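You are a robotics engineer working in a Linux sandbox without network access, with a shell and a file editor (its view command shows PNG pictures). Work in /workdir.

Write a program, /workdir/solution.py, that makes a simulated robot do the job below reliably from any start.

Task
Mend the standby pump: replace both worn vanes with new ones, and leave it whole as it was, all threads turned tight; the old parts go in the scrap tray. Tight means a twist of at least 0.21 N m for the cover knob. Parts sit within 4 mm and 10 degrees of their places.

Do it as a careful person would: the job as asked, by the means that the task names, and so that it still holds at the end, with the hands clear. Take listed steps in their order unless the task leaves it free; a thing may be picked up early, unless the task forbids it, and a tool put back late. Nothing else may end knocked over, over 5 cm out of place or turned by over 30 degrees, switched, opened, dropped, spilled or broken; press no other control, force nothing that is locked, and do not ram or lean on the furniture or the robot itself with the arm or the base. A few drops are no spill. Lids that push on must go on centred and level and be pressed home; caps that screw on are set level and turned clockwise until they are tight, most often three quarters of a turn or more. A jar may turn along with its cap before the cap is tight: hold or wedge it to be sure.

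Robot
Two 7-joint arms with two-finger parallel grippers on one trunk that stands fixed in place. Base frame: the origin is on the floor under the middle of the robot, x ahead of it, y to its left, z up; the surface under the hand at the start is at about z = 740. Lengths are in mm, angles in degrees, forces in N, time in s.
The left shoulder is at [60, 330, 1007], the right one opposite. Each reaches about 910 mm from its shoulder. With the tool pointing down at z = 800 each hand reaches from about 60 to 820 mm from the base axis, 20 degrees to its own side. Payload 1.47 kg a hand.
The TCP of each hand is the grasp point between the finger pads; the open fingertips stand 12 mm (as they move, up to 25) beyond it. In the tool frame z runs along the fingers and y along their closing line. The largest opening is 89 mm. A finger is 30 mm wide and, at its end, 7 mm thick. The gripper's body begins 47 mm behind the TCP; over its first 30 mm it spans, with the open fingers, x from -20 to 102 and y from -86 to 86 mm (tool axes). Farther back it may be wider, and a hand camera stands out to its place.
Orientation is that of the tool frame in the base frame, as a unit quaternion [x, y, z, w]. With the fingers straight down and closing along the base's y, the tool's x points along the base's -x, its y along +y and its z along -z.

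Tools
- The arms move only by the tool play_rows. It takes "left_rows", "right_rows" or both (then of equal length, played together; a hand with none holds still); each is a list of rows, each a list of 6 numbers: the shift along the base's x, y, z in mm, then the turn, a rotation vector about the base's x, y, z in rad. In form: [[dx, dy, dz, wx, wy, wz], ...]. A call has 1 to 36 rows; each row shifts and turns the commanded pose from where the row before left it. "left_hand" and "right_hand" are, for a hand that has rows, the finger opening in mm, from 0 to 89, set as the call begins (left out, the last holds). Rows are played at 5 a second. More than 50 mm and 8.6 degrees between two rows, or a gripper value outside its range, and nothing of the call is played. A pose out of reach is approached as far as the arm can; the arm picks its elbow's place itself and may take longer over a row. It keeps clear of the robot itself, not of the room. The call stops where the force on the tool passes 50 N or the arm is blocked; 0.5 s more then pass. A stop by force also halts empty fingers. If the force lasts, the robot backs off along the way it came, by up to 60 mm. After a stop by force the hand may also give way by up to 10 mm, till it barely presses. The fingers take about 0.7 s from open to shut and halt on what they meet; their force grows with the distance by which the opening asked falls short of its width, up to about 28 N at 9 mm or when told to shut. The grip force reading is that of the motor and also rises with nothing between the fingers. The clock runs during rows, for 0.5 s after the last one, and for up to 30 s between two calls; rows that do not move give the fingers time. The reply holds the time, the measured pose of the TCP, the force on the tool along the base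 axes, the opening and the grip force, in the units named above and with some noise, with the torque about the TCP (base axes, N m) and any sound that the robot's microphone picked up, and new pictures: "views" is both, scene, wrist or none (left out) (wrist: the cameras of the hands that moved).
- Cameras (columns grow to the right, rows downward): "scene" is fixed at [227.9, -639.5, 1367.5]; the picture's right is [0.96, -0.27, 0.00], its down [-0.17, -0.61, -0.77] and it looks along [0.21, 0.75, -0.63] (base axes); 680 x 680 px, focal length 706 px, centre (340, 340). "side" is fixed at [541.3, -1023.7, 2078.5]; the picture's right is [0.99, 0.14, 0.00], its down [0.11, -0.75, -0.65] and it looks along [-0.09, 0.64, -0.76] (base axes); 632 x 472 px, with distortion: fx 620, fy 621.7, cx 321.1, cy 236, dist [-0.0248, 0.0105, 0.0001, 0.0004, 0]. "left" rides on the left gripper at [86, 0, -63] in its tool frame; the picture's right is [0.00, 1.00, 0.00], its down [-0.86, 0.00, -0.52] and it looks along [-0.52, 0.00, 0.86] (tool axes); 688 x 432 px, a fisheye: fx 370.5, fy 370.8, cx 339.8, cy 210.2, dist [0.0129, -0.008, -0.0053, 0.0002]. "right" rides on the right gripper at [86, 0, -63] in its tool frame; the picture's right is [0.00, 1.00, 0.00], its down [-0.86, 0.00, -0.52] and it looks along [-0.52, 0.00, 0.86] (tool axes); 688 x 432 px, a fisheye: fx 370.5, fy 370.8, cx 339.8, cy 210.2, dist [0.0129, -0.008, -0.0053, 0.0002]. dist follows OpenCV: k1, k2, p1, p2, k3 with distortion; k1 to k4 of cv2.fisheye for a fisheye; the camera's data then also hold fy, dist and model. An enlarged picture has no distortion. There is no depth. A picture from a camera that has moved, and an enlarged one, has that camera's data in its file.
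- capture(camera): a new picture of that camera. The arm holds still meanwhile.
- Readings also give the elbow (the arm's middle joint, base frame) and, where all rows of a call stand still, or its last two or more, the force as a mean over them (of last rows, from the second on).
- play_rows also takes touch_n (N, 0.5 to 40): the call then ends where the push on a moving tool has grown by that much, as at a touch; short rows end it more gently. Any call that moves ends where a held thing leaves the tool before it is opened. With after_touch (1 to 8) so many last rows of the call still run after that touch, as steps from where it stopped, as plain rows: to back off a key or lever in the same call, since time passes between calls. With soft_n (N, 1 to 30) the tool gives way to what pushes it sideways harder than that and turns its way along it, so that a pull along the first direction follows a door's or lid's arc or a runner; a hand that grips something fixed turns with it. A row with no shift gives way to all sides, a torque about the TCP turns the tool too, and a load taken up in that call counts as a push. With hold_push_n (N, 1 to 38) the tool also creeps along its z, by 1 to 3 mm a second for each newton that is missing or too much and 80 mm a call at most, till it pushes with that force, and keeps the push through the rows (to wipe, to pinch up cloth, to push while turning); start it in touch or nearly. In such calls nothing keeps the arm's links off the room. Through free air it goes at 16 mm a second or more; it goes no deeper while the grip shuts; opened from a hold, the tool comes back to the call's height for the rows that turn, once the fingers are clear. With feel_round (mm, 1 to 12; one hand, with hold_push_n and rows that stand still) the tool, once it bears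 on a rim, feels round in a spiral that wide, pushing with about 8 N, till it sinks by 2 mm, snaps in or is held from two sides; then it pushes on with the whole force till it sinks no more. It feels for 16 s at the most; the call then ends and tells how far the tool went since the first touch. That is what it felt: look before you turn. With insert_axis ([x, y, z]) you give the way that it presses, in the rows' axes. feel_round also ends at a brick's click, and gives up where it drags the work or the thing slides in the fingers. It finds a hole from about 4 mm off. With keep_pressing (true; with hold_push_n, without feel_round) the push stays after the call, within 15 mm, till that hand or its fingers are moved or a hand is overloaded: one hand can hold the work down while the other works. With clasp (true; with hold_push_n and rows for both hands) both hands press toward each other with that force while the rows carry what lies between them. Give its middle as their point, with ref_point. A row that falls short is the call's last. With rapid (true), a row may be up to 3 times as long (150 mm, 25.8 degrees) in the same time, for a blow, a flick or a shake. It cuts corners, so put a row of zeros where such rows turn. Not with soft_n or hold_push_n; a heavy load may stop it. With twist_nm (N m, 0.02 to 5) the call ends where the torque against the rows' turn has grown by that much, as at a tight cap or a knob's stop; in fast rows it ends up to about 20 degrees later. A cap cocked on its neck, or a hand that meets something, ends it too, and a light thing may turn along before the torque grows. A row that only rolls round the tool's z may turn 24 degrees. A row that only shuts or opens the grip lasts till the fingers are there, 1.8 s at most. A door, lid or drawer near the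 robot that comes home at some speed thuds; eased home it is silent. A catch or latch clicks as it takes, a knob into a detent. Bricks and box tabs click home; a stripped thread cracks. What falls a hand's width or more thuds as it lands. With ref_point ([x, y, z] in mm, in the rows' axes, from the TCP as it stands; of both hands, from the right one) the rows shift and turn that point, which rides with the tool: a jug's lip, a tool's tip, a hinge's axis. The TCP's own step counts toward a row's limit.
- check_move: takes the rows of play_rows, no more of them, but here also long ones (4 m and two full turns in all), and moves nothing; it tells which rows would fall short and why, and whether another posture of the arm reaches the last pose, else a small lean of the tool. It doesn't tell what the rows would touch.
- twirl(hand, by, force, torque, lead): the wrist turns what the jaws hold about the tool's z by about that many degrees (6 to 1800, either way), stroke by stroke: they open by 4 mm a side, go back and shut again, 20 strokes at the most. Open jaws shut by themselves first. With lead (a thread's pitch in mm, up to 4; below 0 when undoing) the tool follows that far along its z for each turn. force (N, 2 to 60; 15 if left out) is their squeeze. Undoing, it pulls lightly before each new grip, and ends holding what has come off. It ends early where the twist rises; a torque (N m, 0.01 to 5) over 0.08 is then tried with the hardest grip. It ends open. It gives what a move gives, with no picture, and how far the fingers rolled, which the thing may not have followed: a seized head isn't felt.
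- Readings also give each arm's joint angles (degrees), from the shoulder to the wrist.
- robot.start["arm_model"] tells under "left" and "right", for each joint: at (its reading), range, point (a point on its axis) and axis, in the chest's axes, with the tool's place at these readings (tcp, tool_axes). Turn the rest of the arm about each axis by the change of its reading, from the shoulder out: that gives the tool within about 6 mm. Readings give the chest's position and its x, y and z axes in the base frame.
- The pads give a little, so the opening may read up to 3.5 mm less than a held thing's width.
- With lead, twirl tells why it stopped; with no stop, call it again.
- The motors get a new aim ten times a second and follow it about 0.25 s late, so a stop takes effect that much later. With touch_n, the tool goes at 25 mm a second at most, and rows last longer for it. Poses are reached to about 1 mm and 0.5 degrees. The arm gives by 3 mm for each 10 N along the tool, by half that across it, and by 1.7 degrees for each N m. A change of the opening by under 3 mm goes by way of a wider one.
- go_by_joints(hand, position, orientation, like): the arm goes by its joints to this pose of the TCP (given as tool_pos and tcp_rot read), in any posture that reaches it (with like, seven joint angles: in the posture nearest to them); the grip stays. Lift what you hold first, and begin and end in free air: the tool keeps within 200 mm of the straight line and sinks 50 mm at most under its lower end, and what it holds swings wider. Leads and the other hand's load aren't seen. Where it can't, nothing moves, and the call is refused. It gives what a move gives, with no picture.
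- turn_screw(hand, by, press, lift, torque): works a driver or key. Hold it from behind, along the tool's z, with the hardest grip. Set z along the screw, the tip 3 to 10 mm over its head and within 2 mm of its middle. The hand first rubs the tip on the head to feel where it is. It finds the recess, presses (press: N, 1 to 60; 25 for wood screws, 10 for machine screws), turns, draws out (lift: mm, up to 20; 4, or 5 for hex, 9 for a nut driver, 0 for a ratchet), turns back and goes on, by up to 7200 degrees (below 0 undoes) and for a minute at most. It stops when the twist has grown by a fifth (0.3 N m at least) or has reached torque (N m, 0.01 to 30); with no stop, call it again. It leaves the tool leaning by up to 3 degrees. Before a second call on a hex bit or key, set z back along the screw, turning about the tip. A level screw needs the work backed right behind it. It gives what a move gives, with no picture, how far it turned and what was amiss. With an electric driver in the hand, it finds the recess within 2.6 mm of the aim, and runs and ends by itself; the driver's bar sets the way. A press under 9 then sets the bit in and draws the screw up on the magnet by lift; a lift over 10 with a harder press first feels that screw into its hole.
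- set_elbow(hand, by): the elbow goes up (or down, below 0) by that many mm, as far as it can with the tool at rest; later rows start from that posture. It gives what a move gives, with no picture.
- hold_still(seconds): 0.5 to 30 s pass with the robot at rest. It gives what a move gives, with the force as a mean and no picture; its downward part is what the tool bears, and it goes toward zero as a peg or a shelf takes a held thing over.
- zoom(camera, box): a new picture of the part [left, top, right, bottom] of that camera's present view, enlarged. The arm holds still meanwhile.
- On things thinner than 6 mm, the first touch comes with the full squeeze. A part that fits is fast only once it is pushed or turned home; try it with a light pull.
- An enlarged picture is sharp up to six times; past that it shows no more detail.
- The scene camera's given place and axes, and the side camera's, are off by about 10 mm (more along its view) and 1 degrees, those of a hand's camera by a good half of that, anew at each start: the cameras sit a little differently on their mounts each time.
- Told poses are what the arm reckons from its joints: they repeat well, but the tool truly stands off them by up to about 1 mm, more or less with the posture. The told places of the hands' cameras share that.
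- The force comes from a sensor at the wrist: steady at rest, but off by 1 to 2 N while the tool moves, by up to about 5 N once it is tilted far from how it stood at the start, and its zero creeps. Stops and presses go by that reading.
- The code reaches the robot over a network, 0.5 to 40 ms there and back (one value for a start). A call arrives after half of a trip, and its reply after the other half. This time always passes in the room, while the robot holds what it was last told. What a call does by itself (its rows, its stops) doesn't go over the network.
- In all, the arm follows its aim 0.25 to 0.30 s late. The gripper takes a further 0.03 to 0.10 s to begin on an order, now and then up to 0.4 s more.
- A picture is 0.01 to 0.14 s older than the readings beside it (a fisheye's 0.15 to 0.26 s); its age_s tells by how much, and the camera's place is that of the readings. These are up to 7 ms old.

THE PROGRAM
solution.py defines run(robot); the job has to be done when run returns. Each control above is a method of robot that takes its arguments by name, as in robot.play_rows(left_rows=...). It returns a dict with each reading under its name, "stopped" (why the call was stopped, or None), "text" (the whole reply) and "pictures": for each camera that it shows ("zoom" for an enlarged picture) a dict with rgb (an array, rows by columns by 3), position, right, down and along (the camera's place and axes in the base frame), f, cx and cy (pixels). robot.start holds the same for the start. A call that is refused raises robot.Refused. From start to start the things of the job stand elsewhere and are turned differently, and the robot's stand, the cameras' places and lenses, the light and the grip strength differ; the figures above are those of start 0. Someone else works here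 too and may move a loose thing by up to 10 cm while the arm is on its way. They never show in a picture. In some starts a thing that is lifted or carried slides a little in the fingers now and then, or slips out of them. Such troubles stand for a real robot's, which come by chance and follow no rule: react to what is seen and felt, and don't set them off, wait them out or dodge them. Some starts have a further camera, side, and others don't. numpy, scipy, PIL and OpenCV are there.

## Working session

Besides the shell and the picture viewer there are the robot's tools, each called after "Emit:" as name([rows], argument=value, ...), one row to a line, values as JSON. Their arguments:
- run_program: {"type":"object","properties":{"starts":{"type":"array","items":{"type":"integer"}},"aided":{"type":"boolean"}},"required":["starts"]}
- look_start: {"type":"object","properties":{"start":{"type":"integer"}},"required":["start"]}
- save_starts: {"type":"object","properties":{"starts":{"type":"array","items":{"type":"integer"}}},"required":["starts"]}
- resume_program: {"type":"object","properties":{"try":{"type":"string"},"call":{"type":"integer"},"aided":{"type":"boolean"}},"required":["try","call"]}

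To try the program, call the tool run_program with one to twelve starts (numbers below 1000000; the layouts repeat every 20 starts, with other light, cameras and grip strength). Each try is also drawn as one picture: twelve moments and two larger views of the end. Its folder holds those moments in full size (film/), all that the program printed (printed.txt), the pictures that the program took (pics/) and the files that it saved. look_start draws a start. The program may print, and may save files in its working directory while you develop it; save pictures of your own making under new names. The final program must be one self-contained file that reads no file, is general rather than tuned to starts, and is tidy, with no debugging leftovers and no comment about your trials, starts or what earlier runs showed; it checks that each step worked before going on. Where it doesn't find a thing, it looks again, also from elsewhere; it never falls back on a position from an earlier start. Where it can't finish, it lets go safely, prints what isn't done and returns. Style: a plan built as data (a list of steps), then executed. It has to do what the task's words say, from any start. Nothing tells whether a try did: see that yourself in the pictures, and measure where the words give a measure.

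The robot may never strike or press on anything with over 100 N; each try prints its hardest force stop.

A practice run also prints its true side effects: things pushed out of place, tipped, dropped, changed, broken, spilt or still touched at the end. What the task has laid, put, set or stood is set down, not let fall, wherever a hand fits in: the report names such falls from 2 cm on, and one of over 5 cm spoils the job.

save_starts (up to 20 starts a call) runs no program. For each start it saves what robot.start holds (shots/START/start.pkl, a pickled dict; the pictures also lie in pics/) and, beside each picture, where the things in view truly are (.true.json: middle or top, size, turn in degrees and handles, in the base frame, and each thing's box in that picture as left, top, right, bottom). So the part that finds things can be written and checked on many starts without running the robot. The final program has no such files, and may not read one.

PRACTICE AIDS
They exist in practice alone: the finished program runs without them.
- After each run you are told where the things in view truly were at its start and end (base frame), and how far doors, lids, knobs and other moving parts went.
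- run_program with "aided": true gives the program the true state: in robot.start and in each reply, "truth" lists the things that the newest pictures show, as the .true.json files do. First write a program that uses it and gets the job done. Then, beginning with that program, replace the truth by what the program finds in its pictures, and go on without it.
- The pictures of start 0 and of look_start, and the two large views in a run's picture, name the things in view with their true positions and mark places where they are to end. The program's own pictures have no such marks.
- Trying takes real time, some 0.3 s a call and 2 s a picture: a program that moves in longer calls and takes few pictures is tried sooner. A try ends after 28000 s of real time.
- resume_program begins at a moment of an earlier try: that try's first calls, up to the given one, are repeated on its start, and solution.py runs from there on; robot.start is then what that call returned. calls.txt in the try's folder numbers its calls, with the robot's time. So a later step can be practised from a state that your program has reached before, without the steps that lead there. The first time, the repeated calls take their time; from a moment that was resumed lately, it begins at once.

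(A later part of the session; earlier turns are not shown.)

```bash
cd /workdir && wc -l src/* && ls
```

```text
   10 src/00_head.py
  191 src/10_geometry.py
   58 src/20_model.py
   73 src/25_kinds.py
  352 src/30_vision.py
  238 src/40_arm.py
  173 src/50_bench.py
  334 src/60_moves.py
  348 src/70_job.py
 1777 total
aided.py
aided_lib.py
cams.py
cfg.py
dev_lib.py
dv.py
e1.py
e2.py
e3.py
e4.py
ed.py
fallback_025.py
lg.sh
log.txt
mk.py
mk.sh
mkdata.py
mkdata_lib.py
mon.txt
pics
runs
sh.sh
shots
show.py
solution.py
src
src_bak1
src_bak2
src_bak3
src_bak4
src_bak5
start0
summ.py
t1.py
t_bare.py
t_cal.py
t_col.py
t_col2.py
t_dims.py
t_drag.py
t_drops.py
t_edge.py
t_end.py
t_ep.py
t_ep2.py
t_main.py
t_miss.py
t_model.py
t_mot.py
t_ov.py
t_plan.py
t_plan2.py
t_post.py
t_post2.py
t_post3.py
t_res.py
t_slide.py
t_srch.py
t_stuck.py
t_sup.py
t_tight.py
t_tone.py
t_tone2.py
t_up.py
util.py
v
x
```

```bash
cd /workdir && cat src/00_head.py src/10_geometry.py src/20_model.py src/25_kinds.py
```

```text
import contextlib
import functools
import itertools
from collections import namedtuple

import cv2
import numpy as np
from numpy.linalg import inv, norm
from scipy import ndimage
from scipy.spatial.transform import Rotation
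# ---------------------------------------------------------------- geometry (mm and degrees throughout)

UP = np.array([0.0, 0.0, 1.0])


def unit(v):
    return v / np.maximum(norm(v, axis=-1, keepdims=True), 1e-9)


def heading(degrees):
    return np.array([np.cos(np.radians(degrees)), np.sin(np.radians(degrees)), 0.0])


def slanted(tilt, way):
    """The direction at an angle from the vertical, toward a heading."""
    return np.sin(np.radians(tilt)) * heading(way) + np.cos(np.radians(tilt)) * UP


def bearing(v):
    return np.degrees(np.arctan2(v[1], v[0]))


def angle_between(a, b):
    return np.degrees(np.arccos(np.clip(unit(a) @ unit(b), -1, 1)))


def corner_angle(a, b, opposite):
    """The angle, in radians, between two sides of a triangle."""
    return np.arccos(np.clip((a ** 2 + b ** 2 - opposite ** 2) / (2 * a * b), -1, 1))


def frame(place=(0, 0, 0), turn=(0, 0, 0)):
    """A pose as a 4 x 4 matrix, from a place and a rotation vector."""
    pose = np.eye(4)
    pose[:3, :3] = Rotation.from_rotvec(np.array(turn, float), degrees=True).as_matrix()
    pose[:3, 3] = place
    return pose


def spin(degrees):
    return frame(turn=(0, 0, degrees))


def place_of(pose):
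    return pose[:3, 3].copy()


def turn_of(pose):
    return Rotation.from_matrix(pose[:3, :3]).as_rotvec(degrees=True)


def carry(pose, points):
    return np.asarray(points, float) @ pose[:3, :3].T + pose[:3, 3]


def raised(pose, by):
    return frame(by * UP) @ pose


def swing_onto(a, b):
    """The shortest turn that takes the direction a to the direction b."""
    axis = np.cross(a, b)
    if norm(axis) < 1e-6:
        axis = np.cross(a, (0.6, 0.48, 0.64))
    return frame(turn=unit(axis) * angle_between(a, b))


class Solid:
    """A convex body between two rings of corners, with its faces and points along its edges."""

    def __init__(self, low, high):
        self.low, self.high = low, high
        self.corners = np.vstack([low, high])
        self.centre = self.corners.mean(0)
        self.radius = norm(self.corners - self.centre, axis=1).max()
        sides = unit(np.cross(np.roll(low, -1, 0) - low, high - low))
        top = unit(np.cross(low[1] - low[0], low[2] - low[1]))
        self.normals = np.vstack([sides, -top, top])
        self.offsets = np.sum(self.normals * np.vstack([low, low[0], high[0]]), 1)
        caps = np.broadcast_to(top, sides.shape)
        start, end = np.vstack([low, high, low]), np.vstack([np.roll(low, -1, 0), np.roll(high, -1, 0), high])
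        counts = np.ceil(norm(end - start, axis=1) / 2.0).astype(int)
        edge = np.repeat(np.arange(len(counts)), counts)
        along = np.concatenate([(np.arange(n) + 0.5) / n for n in counts])[:, None]
        self.points = start[edge] + along * (end - start)[edge]
        self.tangents = unit(end - start)[edge]
        self.faces = np.stack([np.vstack([sides] * 3), np.vstack([-caps, caps, np.roll(sides, 1, 0)])], 1)[edge]

    def moved(self, pose):
        return Solid(carry(pose, self.low), carry(pose, self.high))

    def span(self, origins, rays, shrink=0.0):
        """Where rays enter and leave the body, in multiples of their length."""
        room = self.offsets - shrink - origins @ self.normals.T
        rate = rays @ self.normals.T
        rate = np.where(np.abs(rate) < 1e-9, 1e-9, rate)
        steps = room / rate
        return np.where(rate < 0, steps, -np.inf).max(-1), np.where(rate > 0, steps, np.inf).min(-1)

    def depth(self, points):
        """How far inside the body points lie."""
        return (self.offsets - points @ self.normals.T).min(-1)

    def surface(self, spacing):
        """The points of a grid that lie just under the body's faces, and its corners."""
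        ticks = [np.linspace(a, b, int((b - a) / spacing) + 2) for a, b in zip(self.corners.min(0), self.corners.max(0))]
        grid = np.stack(np.meshgrid(*ticks), -1).reshape(-1, 3)
        depth = self.depth(grid)
        return np.vstack([grid[(depth > -0.01) & (depth < 0.8 * spacing)], self.corners])


def prism(ring, zs, taper=1.0):
    ring = np.array([[p[0], p[1], 0.0] for p in ring])
    return Solid(ring + zs[0] * UP, ring * taper + zs[1] * UP)


def box(xs, ys, zs):
    (x0, x1), (y0, y1) = sorted(xs), sorted(ys)
    return prism([(x0, y0), (x1, y0), (x1, y1), (x0, y1)], zs)


def arc(radius, start, end, count):
    return [radius * heading(a) for a in np.linspace(start, end, count)]


def drum(radius, zs, taper=1.0, sides=24):
    return prism(arc(radius, 0, 360, sides + 1)[:-1], zs, taper)


def tube(inner, outer, zs):
    return [prism([*arc(outer, a, a + 30, 4), *arc(inner + 1, a + 30, a, 2)], zs) for a in range(0, 360, 30)]


def rod(radius, xs, y, z, sides=12):
    return drum(radius, xs, sides=sides).moved(frame((0, y, z), (0, 90, 0)))


def skin(solids, spacing):
    return np.vstack([solid.surface(spacing) for solid in solids])


def first_hit(bodies, origins, rays):
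    """How many of their lengths rays go before they meet one of the bodies, each a pair (solids, pose)."""
    shape = np.broadcast_shapes(origins.shape, rays.shape)
    origins, rays = (np.broadcast_to(v, shape).reshape(-1, 3) for v in (origins, rays))
    ways = unit(rays)
    moments, nearest = np.cross(origins, ways), np.full(len(rays), np.inf)
    for solids, pose in bodies:
        for solid in solids:
            off = ways @ np.cross(carry(pose, solid.centre), np.eye(3)) - moments
            near = np.flatnonzero(np.einsum("ij,ij->i", off, off) < solid.radius ** 2)
            enter, leave = solid.span((origins[near] - place_of(pose)) @ pose[:3, :3], rays[near] @ pose[:3, :3], 0.2)
            nearest[near] = np.minimum(nearest[near], np.where((enter < leave) & (leave > 0), enter, np.inf))
    return nearest.reshape(shape[:-1])


class Terrain:
    """The heights of the bench and of the bodies on it, on a grid of 1 mm round a centre; extent marks the bench's cells."""

    HALF = 480

    def __init__(self, centre, bodies, extent=True):
        self.corner, self.level = np.round(centre[:2]) - self.HALF, centre[2]
        self.heights = np.full((2 * self.HALF,) * 2, centre[2] * extent, np.float32)
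        self.layers = {0: self.heights}
        for solids, pose in bodies:
            for solid in solids:
                rows, columns = self.cells(carry(pose, solid.corners))
                window = np.s_[rows.min():rows.max() + 1, columns.min():columns.max() + 1]
                feet = self.places(window, 0)
                enter, leave = solid.span((feet - place_of(pose)) @ pose[:3, :3], pose[2, :3])
                self.heights[window] = np.maximum(self.heights[window], np.where(enter < leave, leave, 0))

    def cells(self, points):
        index = np.clip(np.round(points[..., :2] - self.corner).astype(int), 0, 2 * self.HALF - 1)
        return index[..., 0], index[..., 1]

    def places(self, window, z):
        rows, columns = np.mgrid[window]
        return np.stack([rows + self.corner[0], columns + self.corner[1], np.full(rows.shape, z)], -1)

    def under(self, points, margin=0):
        """The greatest height within the margin of each point; with a margin below 0, the least."""
        if margin not in self.layers:
            square = np.ones((2 * abs(margin) + 1,) * 2, np.uint8)
            self.layers[margin] = (cv2.dilate if margin > 0 else cv2.erode)(self.heights, square)
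        return self.layers[margin][self.cells(points)]

    def gap(self, points, margin=0):
        """How far a body's points could sink before they touch."""
        return np.min(points[..., 2] - self.under(points, margin), -1)
# ---------------------------------------------------------------- shapes

BENCH_HEIGHT = 740
KNOB = [drum(12, (0, 4)), drum(8.3, (2, 33)), drum(15.8, (30.7, 42)), drum(15.8, (42, 44), 0.875)]
COVER = [drum(53, (0, 33), sides=48), drum(53, (33, 35), 0.965, 48), drum(14, (30, 62)),
         box((-13, 13), (-96, 96), (0, 12))]
COVER_SHELL = [*tube(44, 53, (0, 28)), drum(53, (28, 35)), COVER[2], *(box((-13, 13), (48 * s, 96 * s), (0, 12)) for s in (1, -1))]
VANE = [box((-14.5, 14.5), (-2.5, 2.5), (0, 44))]
ROTOR = [prism([(3.5, 3.5), *arc(26, 7.7, 82.3, 7)], (0, 44)).moved(spin(a)) for a in range(0, 360, 90)]
SLOT_END = [box((-27.5, -15.5), (-3.5, 3.5), (0, 44))]
HOLDER = [box((-25, 25), (-60, 60), (0, 14))]
HOLDER_SHELL = [*(box((-25, 25), ys, (0, 14)) for ys in ((-60, -33.5), (-26.5, 26.5), (33.5, 60))),
                *(box((16 * s, 25 * s), (-60, 60), (0, 14)) for s in (1, -1))]
TRAY = [prism([p + (58 * x, 48 * y, 0) for k, (x, y) in enumerate([(1, 1), (-1, 1), (-1, -1), (1, -1)])
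               for p in arc(6.5, 90 * k, 90 * k + 90, 3)], (0, 25))]
TRAY_ROOM, TRAY_FLOOR = box((-63, 63), (-53, 53), (-2, 24)), 4
TRAY_SHELL = [box((-65, 65), (-55, 55), (0, TRAY_FLOOR)),
              *(box((60 * s, 65 * s), (-55, 55), (0, 25)) for s in (1, -1)),
              *(box((-65, 65), (50 * s, 55 * s), (0, 25)) for s in (1, -1))]

# The pump's frame lies on the bench under the middle of its bore, with x toward the motor.
STUD_SPAN, STUD_TOP, RIM, EAR_TOP, BORE_FLOOR, BORE_RADIUS = 164, 89, 50, 62, 33, 44
STUD_PLACES = [(0, STUD_SPAN / 2, 0), (0, -STUD_SPAN / 2, 0)]
ROTOR_PLACE = np.array([0, -5, BORE_FLOOR])
PLATE = [box((-72, 202), (-107, 107), (0, 10))]
STUDS = [drum(4, (RIM, STUD_TOP), sides=12).moved(frame(place)) for place in STUD_PLACES]
PUMP = [*PLATE, *STUDS, drum(53, (8, BORE_FLOOR)), *tube(BORE_RADIUS, 53, (BORE_FLOOR, RIM)),
        *(box((-13, 13), (48 * s, 96 * s), (8, RIM)) for s in (1, -1)),
        box((48, 90), (-30, 30), (8, 38)), rod(40, (90, 190), 0, 50, 16), *(rod(7, (-68, -45), y, 26) for y in (24, -24))]
KEEP_OUT = [prism([(218, 0), (470, 0), (470, 270), (310, 270)], (-470, 470)).moved(frame(turn=(90, 0, 0)))]

HOLDER_SLOTS = [(0, -30, 0), (0, 30, 0)]
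THREAD_PITCH, THREAD_LENGTH = 1.25, 7.5


def fingertip(opening):
    """How far the fingertips stand beyond the TCP."""
    return np.interp(opening, (0, 15, 30, 40, 60, 89), (24.4, 25.1, 24.9, 24.0, 21.1, 12.1))


@functools.lru_cache(None)
def fingers(opening):
    half, tip = opening / 2, fingertip(opening)
    pieces = [(15, 0, 7, -42, 0), (9, 0, 14, -50, -9), (12, -3, 22, -62, -42), (9, -half, min(54, 92 - half), -100, -58)]
    return [box((-x, x), (s * (half + inner), s * (half + outer)), (tip + back, tip + front))
            for s in (1, -1) for x, inner, outer, back, front in pieces]


@functools.lru_cache(None)
def skin_of_fingers(opening):
    return skin(fingers(opening), 4)


@functools.lru_cache(None)
def hand_points(opening):
    body = [box((-28, 28), (-56, 56), (-85, -48)), box((-60, 42), (-56, 56), (-200, -85)),
            box((60, 115), (-20, 20), (-110, -58)), box((-70, 70), (-70, 70), (-290, -200))]
    return np.vstack([skin_of_fingers(opening), skin(body[:3], 8), skin(body[3:], 20)])
# ---------------------------------------------------------------- kinds of things

# Ranges of log(red / green), log(blue / green) and log(green), each less that of the bench top.
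Colour = namedtuple("Colour", "low high fade")
BENCH = Colour((-0.05, -0.07, -0.8), (0.05, 0.07, 0.7), (0.04, 0.05, 0.2))
RED = Colour((0.9, -0.35, -3), (3, 0.2, 1), (0.45, 0.12, 1))
VIOLET = Colour((0.13, -0.06, -0.7), (0.2, 0.03, 0.8), (0.05, 0.04, 0.3))
BLACK = Colour((0.1, -0.3, -4), (0.33, -0.06, -0.9), (0.1, 0.1, 0.5))
BROWN = Colour((0.46, -0.7, -1.4), (0.72, -0.36, 0.4), (0.1, 0.15, 0.4))
WOOD = Colour((0.34, -0.6, -0.9), (0.46, -0.44, 0.5), (0.1, 0.15, 0.4))
YELLOW = Colour((0.2, -4, -0.9), (0.5, -0.8, 1.2), (0.15, 0.22, 0.4))

ROUND = range(0, 360, 15)
WAYS = [heading(a) for a in ROUND]
DOWN = frame(turn=(0, 180, 0))
KNOB_GRIP = 52
Grip = namedtuple("Grip", "pose width cost")


class Kind:
    """A shape and its colour.

    twins are the turns that leave its look unchanged. stances are the directions that point up when it
    rests, each with the cost of leaving it so; from a topple it sinks upright when let go. grips are
    the tool's poses in its frame for working with it; failing those it may be held by a spare grip,
    or its handle may be pinched along one of the closings."""

    def __init__(self, solids, colour, twins=(spin(0), spin(180)), stances=((UP, 0),), grips=(), handle=None,
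                 closings=(), shell=None, spare_grips=(), topples=()):
        self.solids, self.shell, self.colour, self.twins = solids, shell or solids, colour, twins
        self.stances, self.topples = stances, topples
        self.grips, self.spare_grips, self.handle, self.closings = grips, spare_grips, handle, closings
        self.tumbles = bool(grips)
        self.skin = skin(solids, 4)
        self.middle = (self.skin.min(0) + self.skin.max(0)) / 2
        self.size = 2 * norm(self.skin - self.middle, axis=1).max()

    def resting(self, up, place, yaw):
        """Its pose with the given direction up, its middle over the place and its lowest point level with it."""
        pose = spin(yaw) @ swing_onto(up, UP) @ frame(-self.middle)
        return frame(place - carry(pose, self.skin)[:, 2].min() * UP) @ pose


def vane_kind(colour):
    twins = [flip @ spin(a) for flip in (frame(), frame((0, 0, 44), (180, 0, 0))) for a in (0, 180)]
    grips = [Grip(twin @ frame((offset, 0, 49), (0, 0, yaw)) @ DOWN, 5, 2 * yaw + 30 * (offset - 12))
             for twin in twins for offset in (12, 19) for yaw in (0, 180)]
    stances = [(s * np.eye(3)[axis], cost) for axis, cost in ((2, 0), (1, 900), (0, 1200)) for s in (1, -1)]
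    return Kind(VANE, colour, twins, stances, grips, VANE[0], list(np.eye(3)))


def knob_kind():
    stances = [(UP, 0), *((slanted(83, a), 900) for a in ROUND), (-UP, 3000)]
    grips = [Grip(frame(KNOB_GRIP * UP, a * UP) @ DOWN, 31.6, 0) for a in ROUND]
    return Kind(KNOB, RED, [spin(a) for a in ROUND], stances, grips, KNOB[2], WAYS[:12])


def cover_kind():
    """Upside down it is held by its wall, or across its thickness to be turned over."""
    stances = [(UP, 0), *((slanted(145, a), 900) for a in (-44, -22, 0, 22, 44)), (slanted(148.5, 90), 1500), (-UP, 1500),
               *((slanted(90, a), 3000) for a in (-24, 0, 24))]
    by_wall = [Grip(spin(a) @ frame((48, 0, 15), (pitch, 0, 0)) @ frame((0, 0, -22), roll * UP), 11, 300 + 3 * abs(pitch))
               for a in ROUND for pitch in (-30, -15, 0, 15, 30) for roll in (90, -90)]
    across = [Grip(spin(a) @ frame((57, 0, 17.5), (0, -90, 0)) @ spin(roll), 35, 300) for a in ROUND for roll in (90, -90)]
    return Kind(COVER, VIOLET, stances=stances, grips=[Grip(frame(66 * UP, a * UP) @ DOWN, 28, 0) for a in (0, 180)],
                handle=drum(14, (38, 62)), closings=WAYS[:12], shell=COVER_SHELL, spare_grips=by_wall + across,
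                topples=[slanted(30, a) for a in ROUND])


KNOB_KIND, COVER_KIND = knob_kind(), cover_kind()
NEW_VANE, WORN_VANE = vane_kind(BLACK), vane_kind(BROWN)
HOLDER_KIND, TRAY_KIND = Kind(HOLDER, WOOD, shell=HOLDER_SHELL), Kind(TRAY, YELLOW, shell=TRAY_SHELL)
ROTOR_KIND, FULL_ROTOR, SLOT_END_KIND = (Kind(solids, None) for solids in (ROTOR, [drum(BORE_RADIUS, (0, 44))], SLOT_END))
```

```bash
cd /workdir && cat src/30_vision.py
```

```text
# ---------------------------------------------------------------- pictures

SURE, LIKELY, FAINT = 0.68, 0.42, 0.25


class View:
    """A picture with its camera.

    mount corrects the camera's told pose, bench is the bench top's colour in this camera,
    and own lists the bodies that cover part of the picture, such as the fingers."""

    def __init__(self, picture, mount=np.eye(4), bench=None, own=()):
        self.picture, self.mount, self.bench, self.own = picture, mount, bench, list(own)
        self.maps, self.interest = {}, 1.0
        self.rgb = cv2.GaussianBlur(picture["rgb"].astype(np.float32), (0, 0), 0.8)
        self.told = frame(picture["position"])
        axes = np.array([picture["right"], picture["down"], picture["along"]]).T
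        self.told[:3, :3] = Rotation.from_matrix(axes).as_matrix()
        self.focal = np.array([picture["f"], picture.get("fy", picture["f"])])
        self.centre = np.array([picture["cx"], picture["cy"]]) - 0.5
        self.size = np.array(self.rgb.shape[1::-1])

    @property
    def pose(self):
        return self.told @ self.mount

    @property
    def eye(self):
        return place_of(self.pose)

    def spread(self, angle):
        """The distance from the picture's centre, in focal lengths, of rays at this angle to the axis."""
        k = self.picture.get("dist", [0.0] * 4)
        if self.picture.get("model") == "fisheye":
            angle = np.minimum(angle, 1.5)
            return angle * np.polyval([*k[3::-1], 1], angle ** 2)
        slope = np.tan(np.minimum(angle, 1.3))
        return slope * np.polyval([k[1], k[0], 1], np.minimum(slope ** 2, 1))

    def project(self, points):
        local = carry(inv(self.pose), points)
        off = np.hypot(local[..., 0], local[..., 1]) + 1e-9
        scale = self.spread(np.arctan2(off, local[..., 2])) / off
        return local[..., :2] * scale[..., None] * self.focal + self.centre

    def rays(self, pixels):
        flat = (np.asarray(pixels, float) - self.centre) / self.focal
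        angles = np.linspace(0, 1.3, 600)
        angle = np.interp(norm(flat, axis=-1, keepdims=True), self.spread(angles), angles)
        return np.concatenate([unit(flat) * np.sin(angle), np.cos(angle)], -1) @ self.pose[:3, :3].T

    def on_level(self, pixels, z):
        rays = self.rays(pixels)
        return self.eye + rays * (z - self.eye[2]) / np.minimum(rays[..., 2:], -1e-3)

    def pixels_per_mm(self, point):
        return self.focal[0] / norm(point - self.eye)

    def shows(self, pixels, margin=3):
        return np.all((pixels >= margin) & (pixels < self.size - 1 - margin), -1)

    def sees(self, points, bodies=()):
        """Which points lie in the picture and are covered neither by the bodies nor by the hand."""
        return self.shows(self.project(points)) & (first_hit([*bodies, *self.own], points, self.eye - points) > 1)

    def tones(self, rgb):
        red, green, blue = np.moveaxis(np.log((rgb + 2) / (self.bench + 2)), -1, 0)
        return np.stack([red - green, blue - green, green], -1)

    def likeness(self, colour):
        """How like the colour each pixel of interest is, from 0 to 1."""
        if colour not in self.maps:
            tones = self.tones(self.rgb)
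            beyond = np.maximum(np.maximum(colour.low - tones, tones - colour.high), 0) / colour.fade
            self.maps[colour] = (self.interest * np.exp(-np.sum(beyond ** 2, -1))).astype(np.float32)
        return self.maps[colour]

    def heed_changes(self, memories, bodies, ignored, terrain, size):
        """Limits the interest to what has changed on the bench since the earlier views, bar the ignored bodies.

        The light differs between views, so only changes up to about the given size count."""
        coarse = self.size // 5
        pixels = (np.stack(np.meshgrid(*map(np.arange, coarse)), -1) + 0.5) * self.size / coarse - 0.5
        rays = self.rays(pixels)
        depth = np.minimum(first_hit(bodies, self.eye, rays), (terrain.level - self.eye[2]) / np.minimum(rays[..., 2], -0.05))
        spots = self.eye + rays * (depth[..., None] - 1)
        now = self.tones(sample(self.rgb, pixels))
        before = np.ma.median(np.ma.array([old.tones(sample(old.rgb, old.project(spots))) for old in memories],
                                          mask=[~old.sees(spots)[..., None].repeat(3, -1) for old in memories]), 0)
        width = int(min(size * self.focal[0] / np.median(depth) / 4, 75)) * 2 + 1
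        light = cv2.medianBlur(np.clip(128 + 100 * (now - before).filled(0), 0, 255).astype(np.uint8), width) / 100 - 1.28
        expected = cv2.resize(before.filled(9) + light, self.size)
        change = cv2.GaussianBlur(self.tones(self.rgb) - expected, (0, 0), 1.2) / (0.1, 0.1, 0.35)
        covered = ndimage.binary_dilation(first_hit(ignored, self.eye, rays) < depth + 1)
        wanted = ~covered & (terrain.under(spots, 12) >= terrain.level)
        self.interest = (1 - np.exp(-np.sum(change ** 2, -1) ** 2)) * cv2.resize(1.0 * wanted, self.size)
        self.maps.clear()


def sample(image, pixels):
    """The image's values at pixels given in an array of any shape."""
    flat = pixels.astype(np.float32).reshape(-1, 2)
    grid = np.resize(flat, (len(flat) // 512 + 1, 512, 2))
    values = cv2.remap(image, grid, None, cv2.INTER_LINEAR, borderMode=cv2.BORDER_REPLICATE)
    return values.reshape(-1, *image.shape[2:])[:len(flat)].reshape(pixels.shape[:-1] + image.shape[2:])


def outline(view, solids, pose, blockers=(), creases=False):
    """The visible points on a body's edges, in its own frame, with their pixels and outward normals."""
    points, tangents, faces = (np.vstack([getattr(s, k) for s in solids]) for k in ("points", "tangents", "faces"))
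    facing = np.einsum("nij,nj->ni", faces, carry(inv(pose), view.eye) - points) > 0
    keep = facing[:, 0] != facing[:, 1]
    if creases:
        keep |= facing.all(1) & (np.sum(faces[:, 0] * faces[:, 1], 1) < 0.5)
    keep[keep] = view.sees(carry(pose, points[keep]), [(solids, pose), *blockers])
    points, tangents, faces = points[keep], tangents[keep], faces[keep]
    pixels = view.project(carry(pose, points))
    along = unit(view.project(carry(pose, points + 0.1 * tangents)) - pixels)
    normals = np.stack([along[:, 1], -along[:, 0]], 1)
    outward = view.project(carry(pose, points + 0.1 * faces.sum(1))) - pixels
    return points, pixels, normals * np.where(np.sum(normals * outward, 1, keepdims=True) < 0, -1, 1)


def find_edges(view, pixels, normals, reach, colour=None):
    """How far along each normal the picture's edge lies, in pixels, and how much each finding counts.

    With a colour, edges count fully only where that colour ends."""
    steps = np.arange(-np.ceil(reach) - 3, np.ceil(reach) + 3.01, 0.5)
    side = np.stack([-normals[:, 1], normals[:, 0]], 1)
    lines = [pixels[:, None] + steps[:, None] * normals[:, None] + k * side[:, None] for k in (-1.5, 0, 1.5)]
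    rgb = sample(view.rgb, np.array(lines)).mean(0)
    slope = norm(rgb[:, 2:] - rgb[:, :-2], axis=-1) / (rgb[:, 1:-1].mean(2) + rgb.mean((1, 2))[:, None] + 30) * 2
    before, slope, after, steps = slope[:, 4:-6], slope[:, 5:-5], slope[:, 6:-4], steps[6:-6]
    belief = 1.0 * ((slope >= before) & (slope > after))
    if colour:
        like = sample(view.likeness(colour), np.array(lines)).mean(0)
        belief *= np.clip(0.15 + 3 * (like[:, :-12] - like[:, 12:]), 0.05, 1)
    best = np.arange(len(pixels)), np.argmax(belief * np.sqrt(slope) * np.exp(-0.7 * (steps / reach) ** 2), 1)
    bend = np.maximum(2 * slope[best] - before[best] - after[best], 1e-6)
    offsets = steps[best[1]] + np.clip(0.25 * (after[best] - before[best]) / bend, -0.25, 0.25)
    return offsets, belief[best] * np.clip((slope[best] - 0.015) / 0.05, 0, 1)


Piece = namedtuple("Piece", "solids pose colour creases", defaults=(None, False))
Fit = namedtuple("Fit", "pose support")


def fit_edges(views, pieces, pose, spreads, reaches, blockers=(), mount_spreads=()):
    """Moves a body, and with mount_spreads the views' mount too, till its edges lie on the pictures'.

    The spreads tell how far the given pose may be off along and about its own axes. Edges are sought
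    within each of the reaches in turn. The support is the share of the edge that the pictures bear out."""
    start_mount = views[0].mount
    scales = np.array([*spreads, *mount_spreads], float)
    change = np.zeros(len(scales))

    def posed(x):
        x = x * scales
        if mount_spreads:
            for view in views:
                view.mount = start_mount @ frame(x[6:9], x[9:])
        return pose @ frame(x[:3], x[3:6])

    def misses(x):
        body = posed(x)
        return np.concatenate([np.sum((view.project(carry(body, points)) - targets) * normals, 1)
                               for view, points, targets, normals, _ in found])

    support = 0.0
    for reach in reaches:
        body, found = posed(change), []
        for view, piece in itertools.product(views, pieces):
            others = [(p.solids, body @ p.pose) for p in pieces if p is not piece]
            points, pixels, normals = outline(view, piece.solids, body @ piece.pose, [*others, *blockers], piece.creases)
            if len(points):
                scale = view.pixels_per_mm(place_of(body @ piece.pose))
                offsets, weights = find_edges(view, pixels, normals, max(reach * scale, 2), piece.colour)
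                targets = pixels + offsets[:, None] * normals
                found.append((view, carry(piece.pose, points), targets, normals / scale, weights))
        if not found:
            return Fit(body, 0.0)
        trust = np.concatenate([f[-1] for f in found])
        miss = misses(change)
        slopes = np.array([misses(change + 1e-3 * e) - miss for e in np.eye(len(change))]).T / 1e-3
        step = np.zeros(len(change))
        for width in (0.6, 0.4, 0.3, 0.3, 0.3):
            weights = trust / (1 + ((miss + slopes @ step) / (width * reach)) ** 2) ** 2
            normal = slopes.T @ (slopes * weights[:, None]) + np.eye(len(change))
            step = -np.linalg.solve(normal, slopes.T @ (weights * miss) + change)
        change = change + step
        support = float(np.sum(trust * (np.abs(misses(change)) < 0.9))) / max(len(trust), 25)
    return Fit(posed(change), support)


def knob_pairs(view, height):
    """Rough poses of the pump, from pairs of red patches that stand as far apart as its studs."""
    red = view.rgb[..., 1:].max(-1) < 0.7 * view.rgb[..., 0] - 4
    count, _, stats, centres = cv2.connectedComponentsWithStats(red.astype(np.uint8))
    places = view.on_level(centres, height + STUD_TOP)
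    areas = stats[:, cv2.CC_STAT_AREA] / np.array([view.pixels_per_mm(place) for place in places]) ** 2
    for a, b in itertools.combinations([places[i] for i in range(1, count) if 400 < areas[i] < 2000], 2):
        if abs(norm(a - b) - STUD_SPAN) < 20:
            yield frame((a + b) / 2 - STUD_TOP * UP, (0, 0, bearing(a - b) % 180 - 90))


class Window:
    """A coarse square of a view round a place: how like a colour each cell is, and how far off the known things are."""

    CELLS = 48

    def __init__(self, view, place, width, colour, bodies, level):
        self.eye, self.axes = view.eye, swing_onto(UP, unit(place - view.eye))[:3, :3]
        self.step = width / self.CELLS / norm(place - view.eye)
        ticks = (np.arange(self.CELLS) + 0.5 - self.CELLS / 2) * self.step
        rays = np.array([(a, b, 1) for a in ticks for b in ticks]) @ self.axes.T
        pixels = view.project(self.eye + rays)
        in_sight = view.shows(pixels) & np.isinf(first_hit(view.own, self.eye, rays))
        bench = (level - self.eye[2]) / np.minimum(rays[:, 2], -1e-3)
        self.depth = in_sight * np.minimum(first_hit(bodies, self.eye, rays), bench)
        self.likeness = in_sight * sample(view.likeness(colour), pixels)

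    def gain(self, points):
        """For each set of points, by how many cells of the colour it covers more than of other colours."""
        local = (points - self.eye) @ self.axes
        index = np.clip(local[..., :2] / local[..., 2:] / self.step + self.CELLS / 2, 0, self.CELLS - 1).astype(int)
        cells = index[..., 0] * self.CELLS + index[..., 1]
        covered = np.zeros((len(points), self.CELLS ** 2 + 1), np.float32)
        covered[np.arange(len(points))[:, None], np.where(local[..., 2] < self.depth[cells] + 1, cells, -1)] = 1
        return covered[:, :-1] @ (self.likeness - 0.4)


def patches(kind, views, bodies, terrain, centre, radius, count=5):
    """Places within the radius where the views show a patch of a kind's colour and of about its size."""
    ticks = np.arange(-radius, radius, 5.0)
    grid = np.stack(np.meshgrid(centre[0] + ticks, centre[1] + ticks, 0), -1)[:, :, 0]
    grid[..., 2] = terrain.under(grid, 2)
    points = np.stack([grid + rise * kind.middle[2] * UP for rise in (0.2, 0.8, 1.5)])
    total, seen = 0, 0
    for view in views:
        scale = kind.size * view.pixels_per_mm(centre)
        like = cv2.resize(view.likeness(kind.colour), None, fx=0.25, fy=0.25, interpolation=cv2.INTER_AREA)
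        patchy = cv2.GaussianBlur(like, (0, 0), 0.025 * scale) - cv2.GaussianBlur(like, (0, 0), 0.12 * scale)
        sight = view.sees(points[1] + 8 * UP, bodies) & view.shows(view.project(points))
        total, seen = total + sight * sample(patchy, view.project(points) / 4 - 0.4), seen + sight
    merit = total / (seen + 0.7) * (abs(grid[..., 2] - terrain.level) < 150)
    peaks = (merit == ndimage.maximum_filter(merit, (5, *[int(kind.size / 7)] * 2))) & (merit > 0.05)
    return points[peaks][np.argsort(-merit[peaks])][:count]


def bare_bench(views, terrain):
    """Which cells of a terrain the views show to be bare bench top."""
    ground = terrain.places(np.s_[0:2 * terrain.HALF:4, 0:2 * terrain.HALF:4], terrain.level)
    votes, seen = 0, 1
    for view in views:
        pixels = view.project(ground)
        shown = view.shows(pixels)
        votes, seen = votes + shown * (sample(view.likeness(BENCH), pixels) > 0.3), seen + shown
    labels, _ = ndimage.label(ndimage.binary_opening(ndimage.median_filter(votes > 0.3 * seen, 3), iterations=2))
    return np.kron(labels == np.bincount(labels[labels > 0]).argmax(), np.ones((4, 4), bool))


def hull(cells):
    corners = cv2.convexHull(cv2.findNonZero(cells.astype(np.uint8)))
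    return cv2.fillConvexPoly(np.zeros(cells.shape, np.uint8), corners, 1) > 0


def best_cover(kind, views, bodies, terrain, place, random):
    """The pose near a place in which a kind's outline best covers its colour in the views."""
    windows = [Window(view, place, 2 * kind.size, kind.colour, bodies, terrain.level) for view in views]
    body = (skin(kind.solids, kind.size / 27) - kind.middle) * 0.95
    rests = Rotation.from_matrix([swing_onto(up, UP)[:3, :3] for up, _ in kind.stances])
    turns = Rotation.from_rotvec(random.uniform(0, 360, (700, 1)) * UP, degrees=True) * rests[random.integers(len(rests), size=700)]
    places = np.tile(place, (700, 1))
    for step in range(11):
        noise = 0.74 ** step
        lean = kind.tumbles * (random.random((len(places), 1)) < 0.5) * (1 - UP)
        turns = Rotation.from_rotvec(random.normal(0, 35 * noise, places.shape) * (lean + UP), degrees=True) * turns
        places = places + random.normal(0, kind.size / 7 * noise, places.shape)
        points = places[:, None] + body @ turns.as_matrix().transpose(0, 2, 1)
        sink = terrain.gap(points, -1) - 0.5
        sink = np.where(random.random(len(sink)) < 0.5 * kind.tumbles, np.maximum(sink, 0), sink)
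        places, points = places - sink[:, None] * UP, points - sink[:, None, None] * UP
        order = np.argsort(-sum(window.gain(points) for window in windows))
        best = frame(places[order[0]], turns[order[0]].as_rotvec(degrees=True))
        chosen = np.repeat(order[:30], 8)
        places, turns = places[chosen], turns[chosen]
    return best @ frame(-kind.middle)


def refit(kind, pose, views, bodies, spreads, reaches=(5, 3, 1.5, 1), axes=None):
    """Fits a part's edges; the spreads are along and about the given axes, else level ones through its middle."""
    axes = frame(carry(pose, kind.middle)) if axes is None else axes
    piece = Piece(kind.solids, inv(axes) @ pose, kind.colour)
    fit = fit_edges(views, [piece], axes, spreads, reaches, bodies)
    return Fit(fit.pose @ piece.pose, fit.support)


def polish(kind, pose, views, bodies, terrain):
    """Fits a part's edges freely, and then as lying flat on what is under it if the pictures allow that."""
    reaches = (0.05 * kind.size + 3, 4, 2.5, 1.5, 1)
    if not kind.tumbles:
        return refit(kind, raised(pose, terrain.level - pose[2, 3]), views, bodies, (6, 6, 0.1, 0.01, 0.01, 10), reaches)
    fit = refit(kind, pose, views, bodies, (6, 6, 5, 10, 10, 10), reaches)
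    up = fit.pose[2, :3]
    nearest = min((stance for stance, _ in kind.stances), key=lambda stance: angle_between(stance, up))
    if angle_between(nearest, up) < 12:
        middle = frame(carry(fit.pose, kind.middle))
        level = middle @ swing_onto(fit.pose[:3, :3] @ nearest, UP) @ inv(middle) @ fit.pose
        gap = terrain.gap(carry(level, kind.skin), -2)
        level = refit(kind, raised(level, -gap * (abs(gap) < 4)), views, bodies, (3, 3, 0.3, 0.01, 0.01, 5), (3, 1.5, 1))
        if level.support > fit.support - 0.05:
            return level
    return fit


def impossible(kind, pose, bodies, terrain):
    """Whether a part in this pose would be off the bench or sunk in it, or have its handle inside one of the bodies."""
    points = carry(pose, kind.handle.surface(4))
    depths = [solid.depth(carry(inv(at), points)).max() for solids, at in bodies for solid in solids]
    return (max(*depths, terrain.level - carry(pose, kind.skin)[:, 2].min()) > 3.5
            or terrain.under(carry(pose, kind.middle), 2) < terrain.level)


def weighed(kind, fit, views, bodies):
    """A fit, with less support if little of the part would be in sight or if that lacks its colour."""
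    inner = carry(fit.pose, kind.middle + 0.85 * (kind.skin - kind.middle))
    seen = np.array([view.sees(carry(fit.pose, kind.skin), bodies) for view in views])
    likeness = np.array([sample(view.likeness(kind.colour), view.project(inner)) for view in views])
    sight, fill = np.sort(seen.mean(1))[-2:].mean(), np.sum(likeness * seen) / (seen.sum() + 1)
    return Fit(fit.pose, fit.support * min(sight / 0.55, 1) * min(fill / 0.55, 1))


def search(kind, views, bodies, terrain, centre, radius):
    """Fits of a kind of part within the radius of a centre, the likeliest places first."""
    random = np.random.default_rng(0)
    for place in patches(kind, views, bodies, terrain, centre, radius):
        near = [view for view in views if view.shows(view.project(place))]
        for _ in range(2):
            fit = polish(kind, best_cover(kind, near, bodies, terrain, place, random), near, bodies, terrain)
            if not (kind.tumbles and impossible(kind, fit.pose, bodies, terrain)):
                yield fit


def best_of(fits):
    """The first sure one of the fits, or else the best; a later one has to be clearly better."""
    best = Fit(None, -1.0)
    for fit in fits:
        if fit.support > best.support + 0.04:
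            best = fit
        if best.support > SURE:
            break
    return best
```

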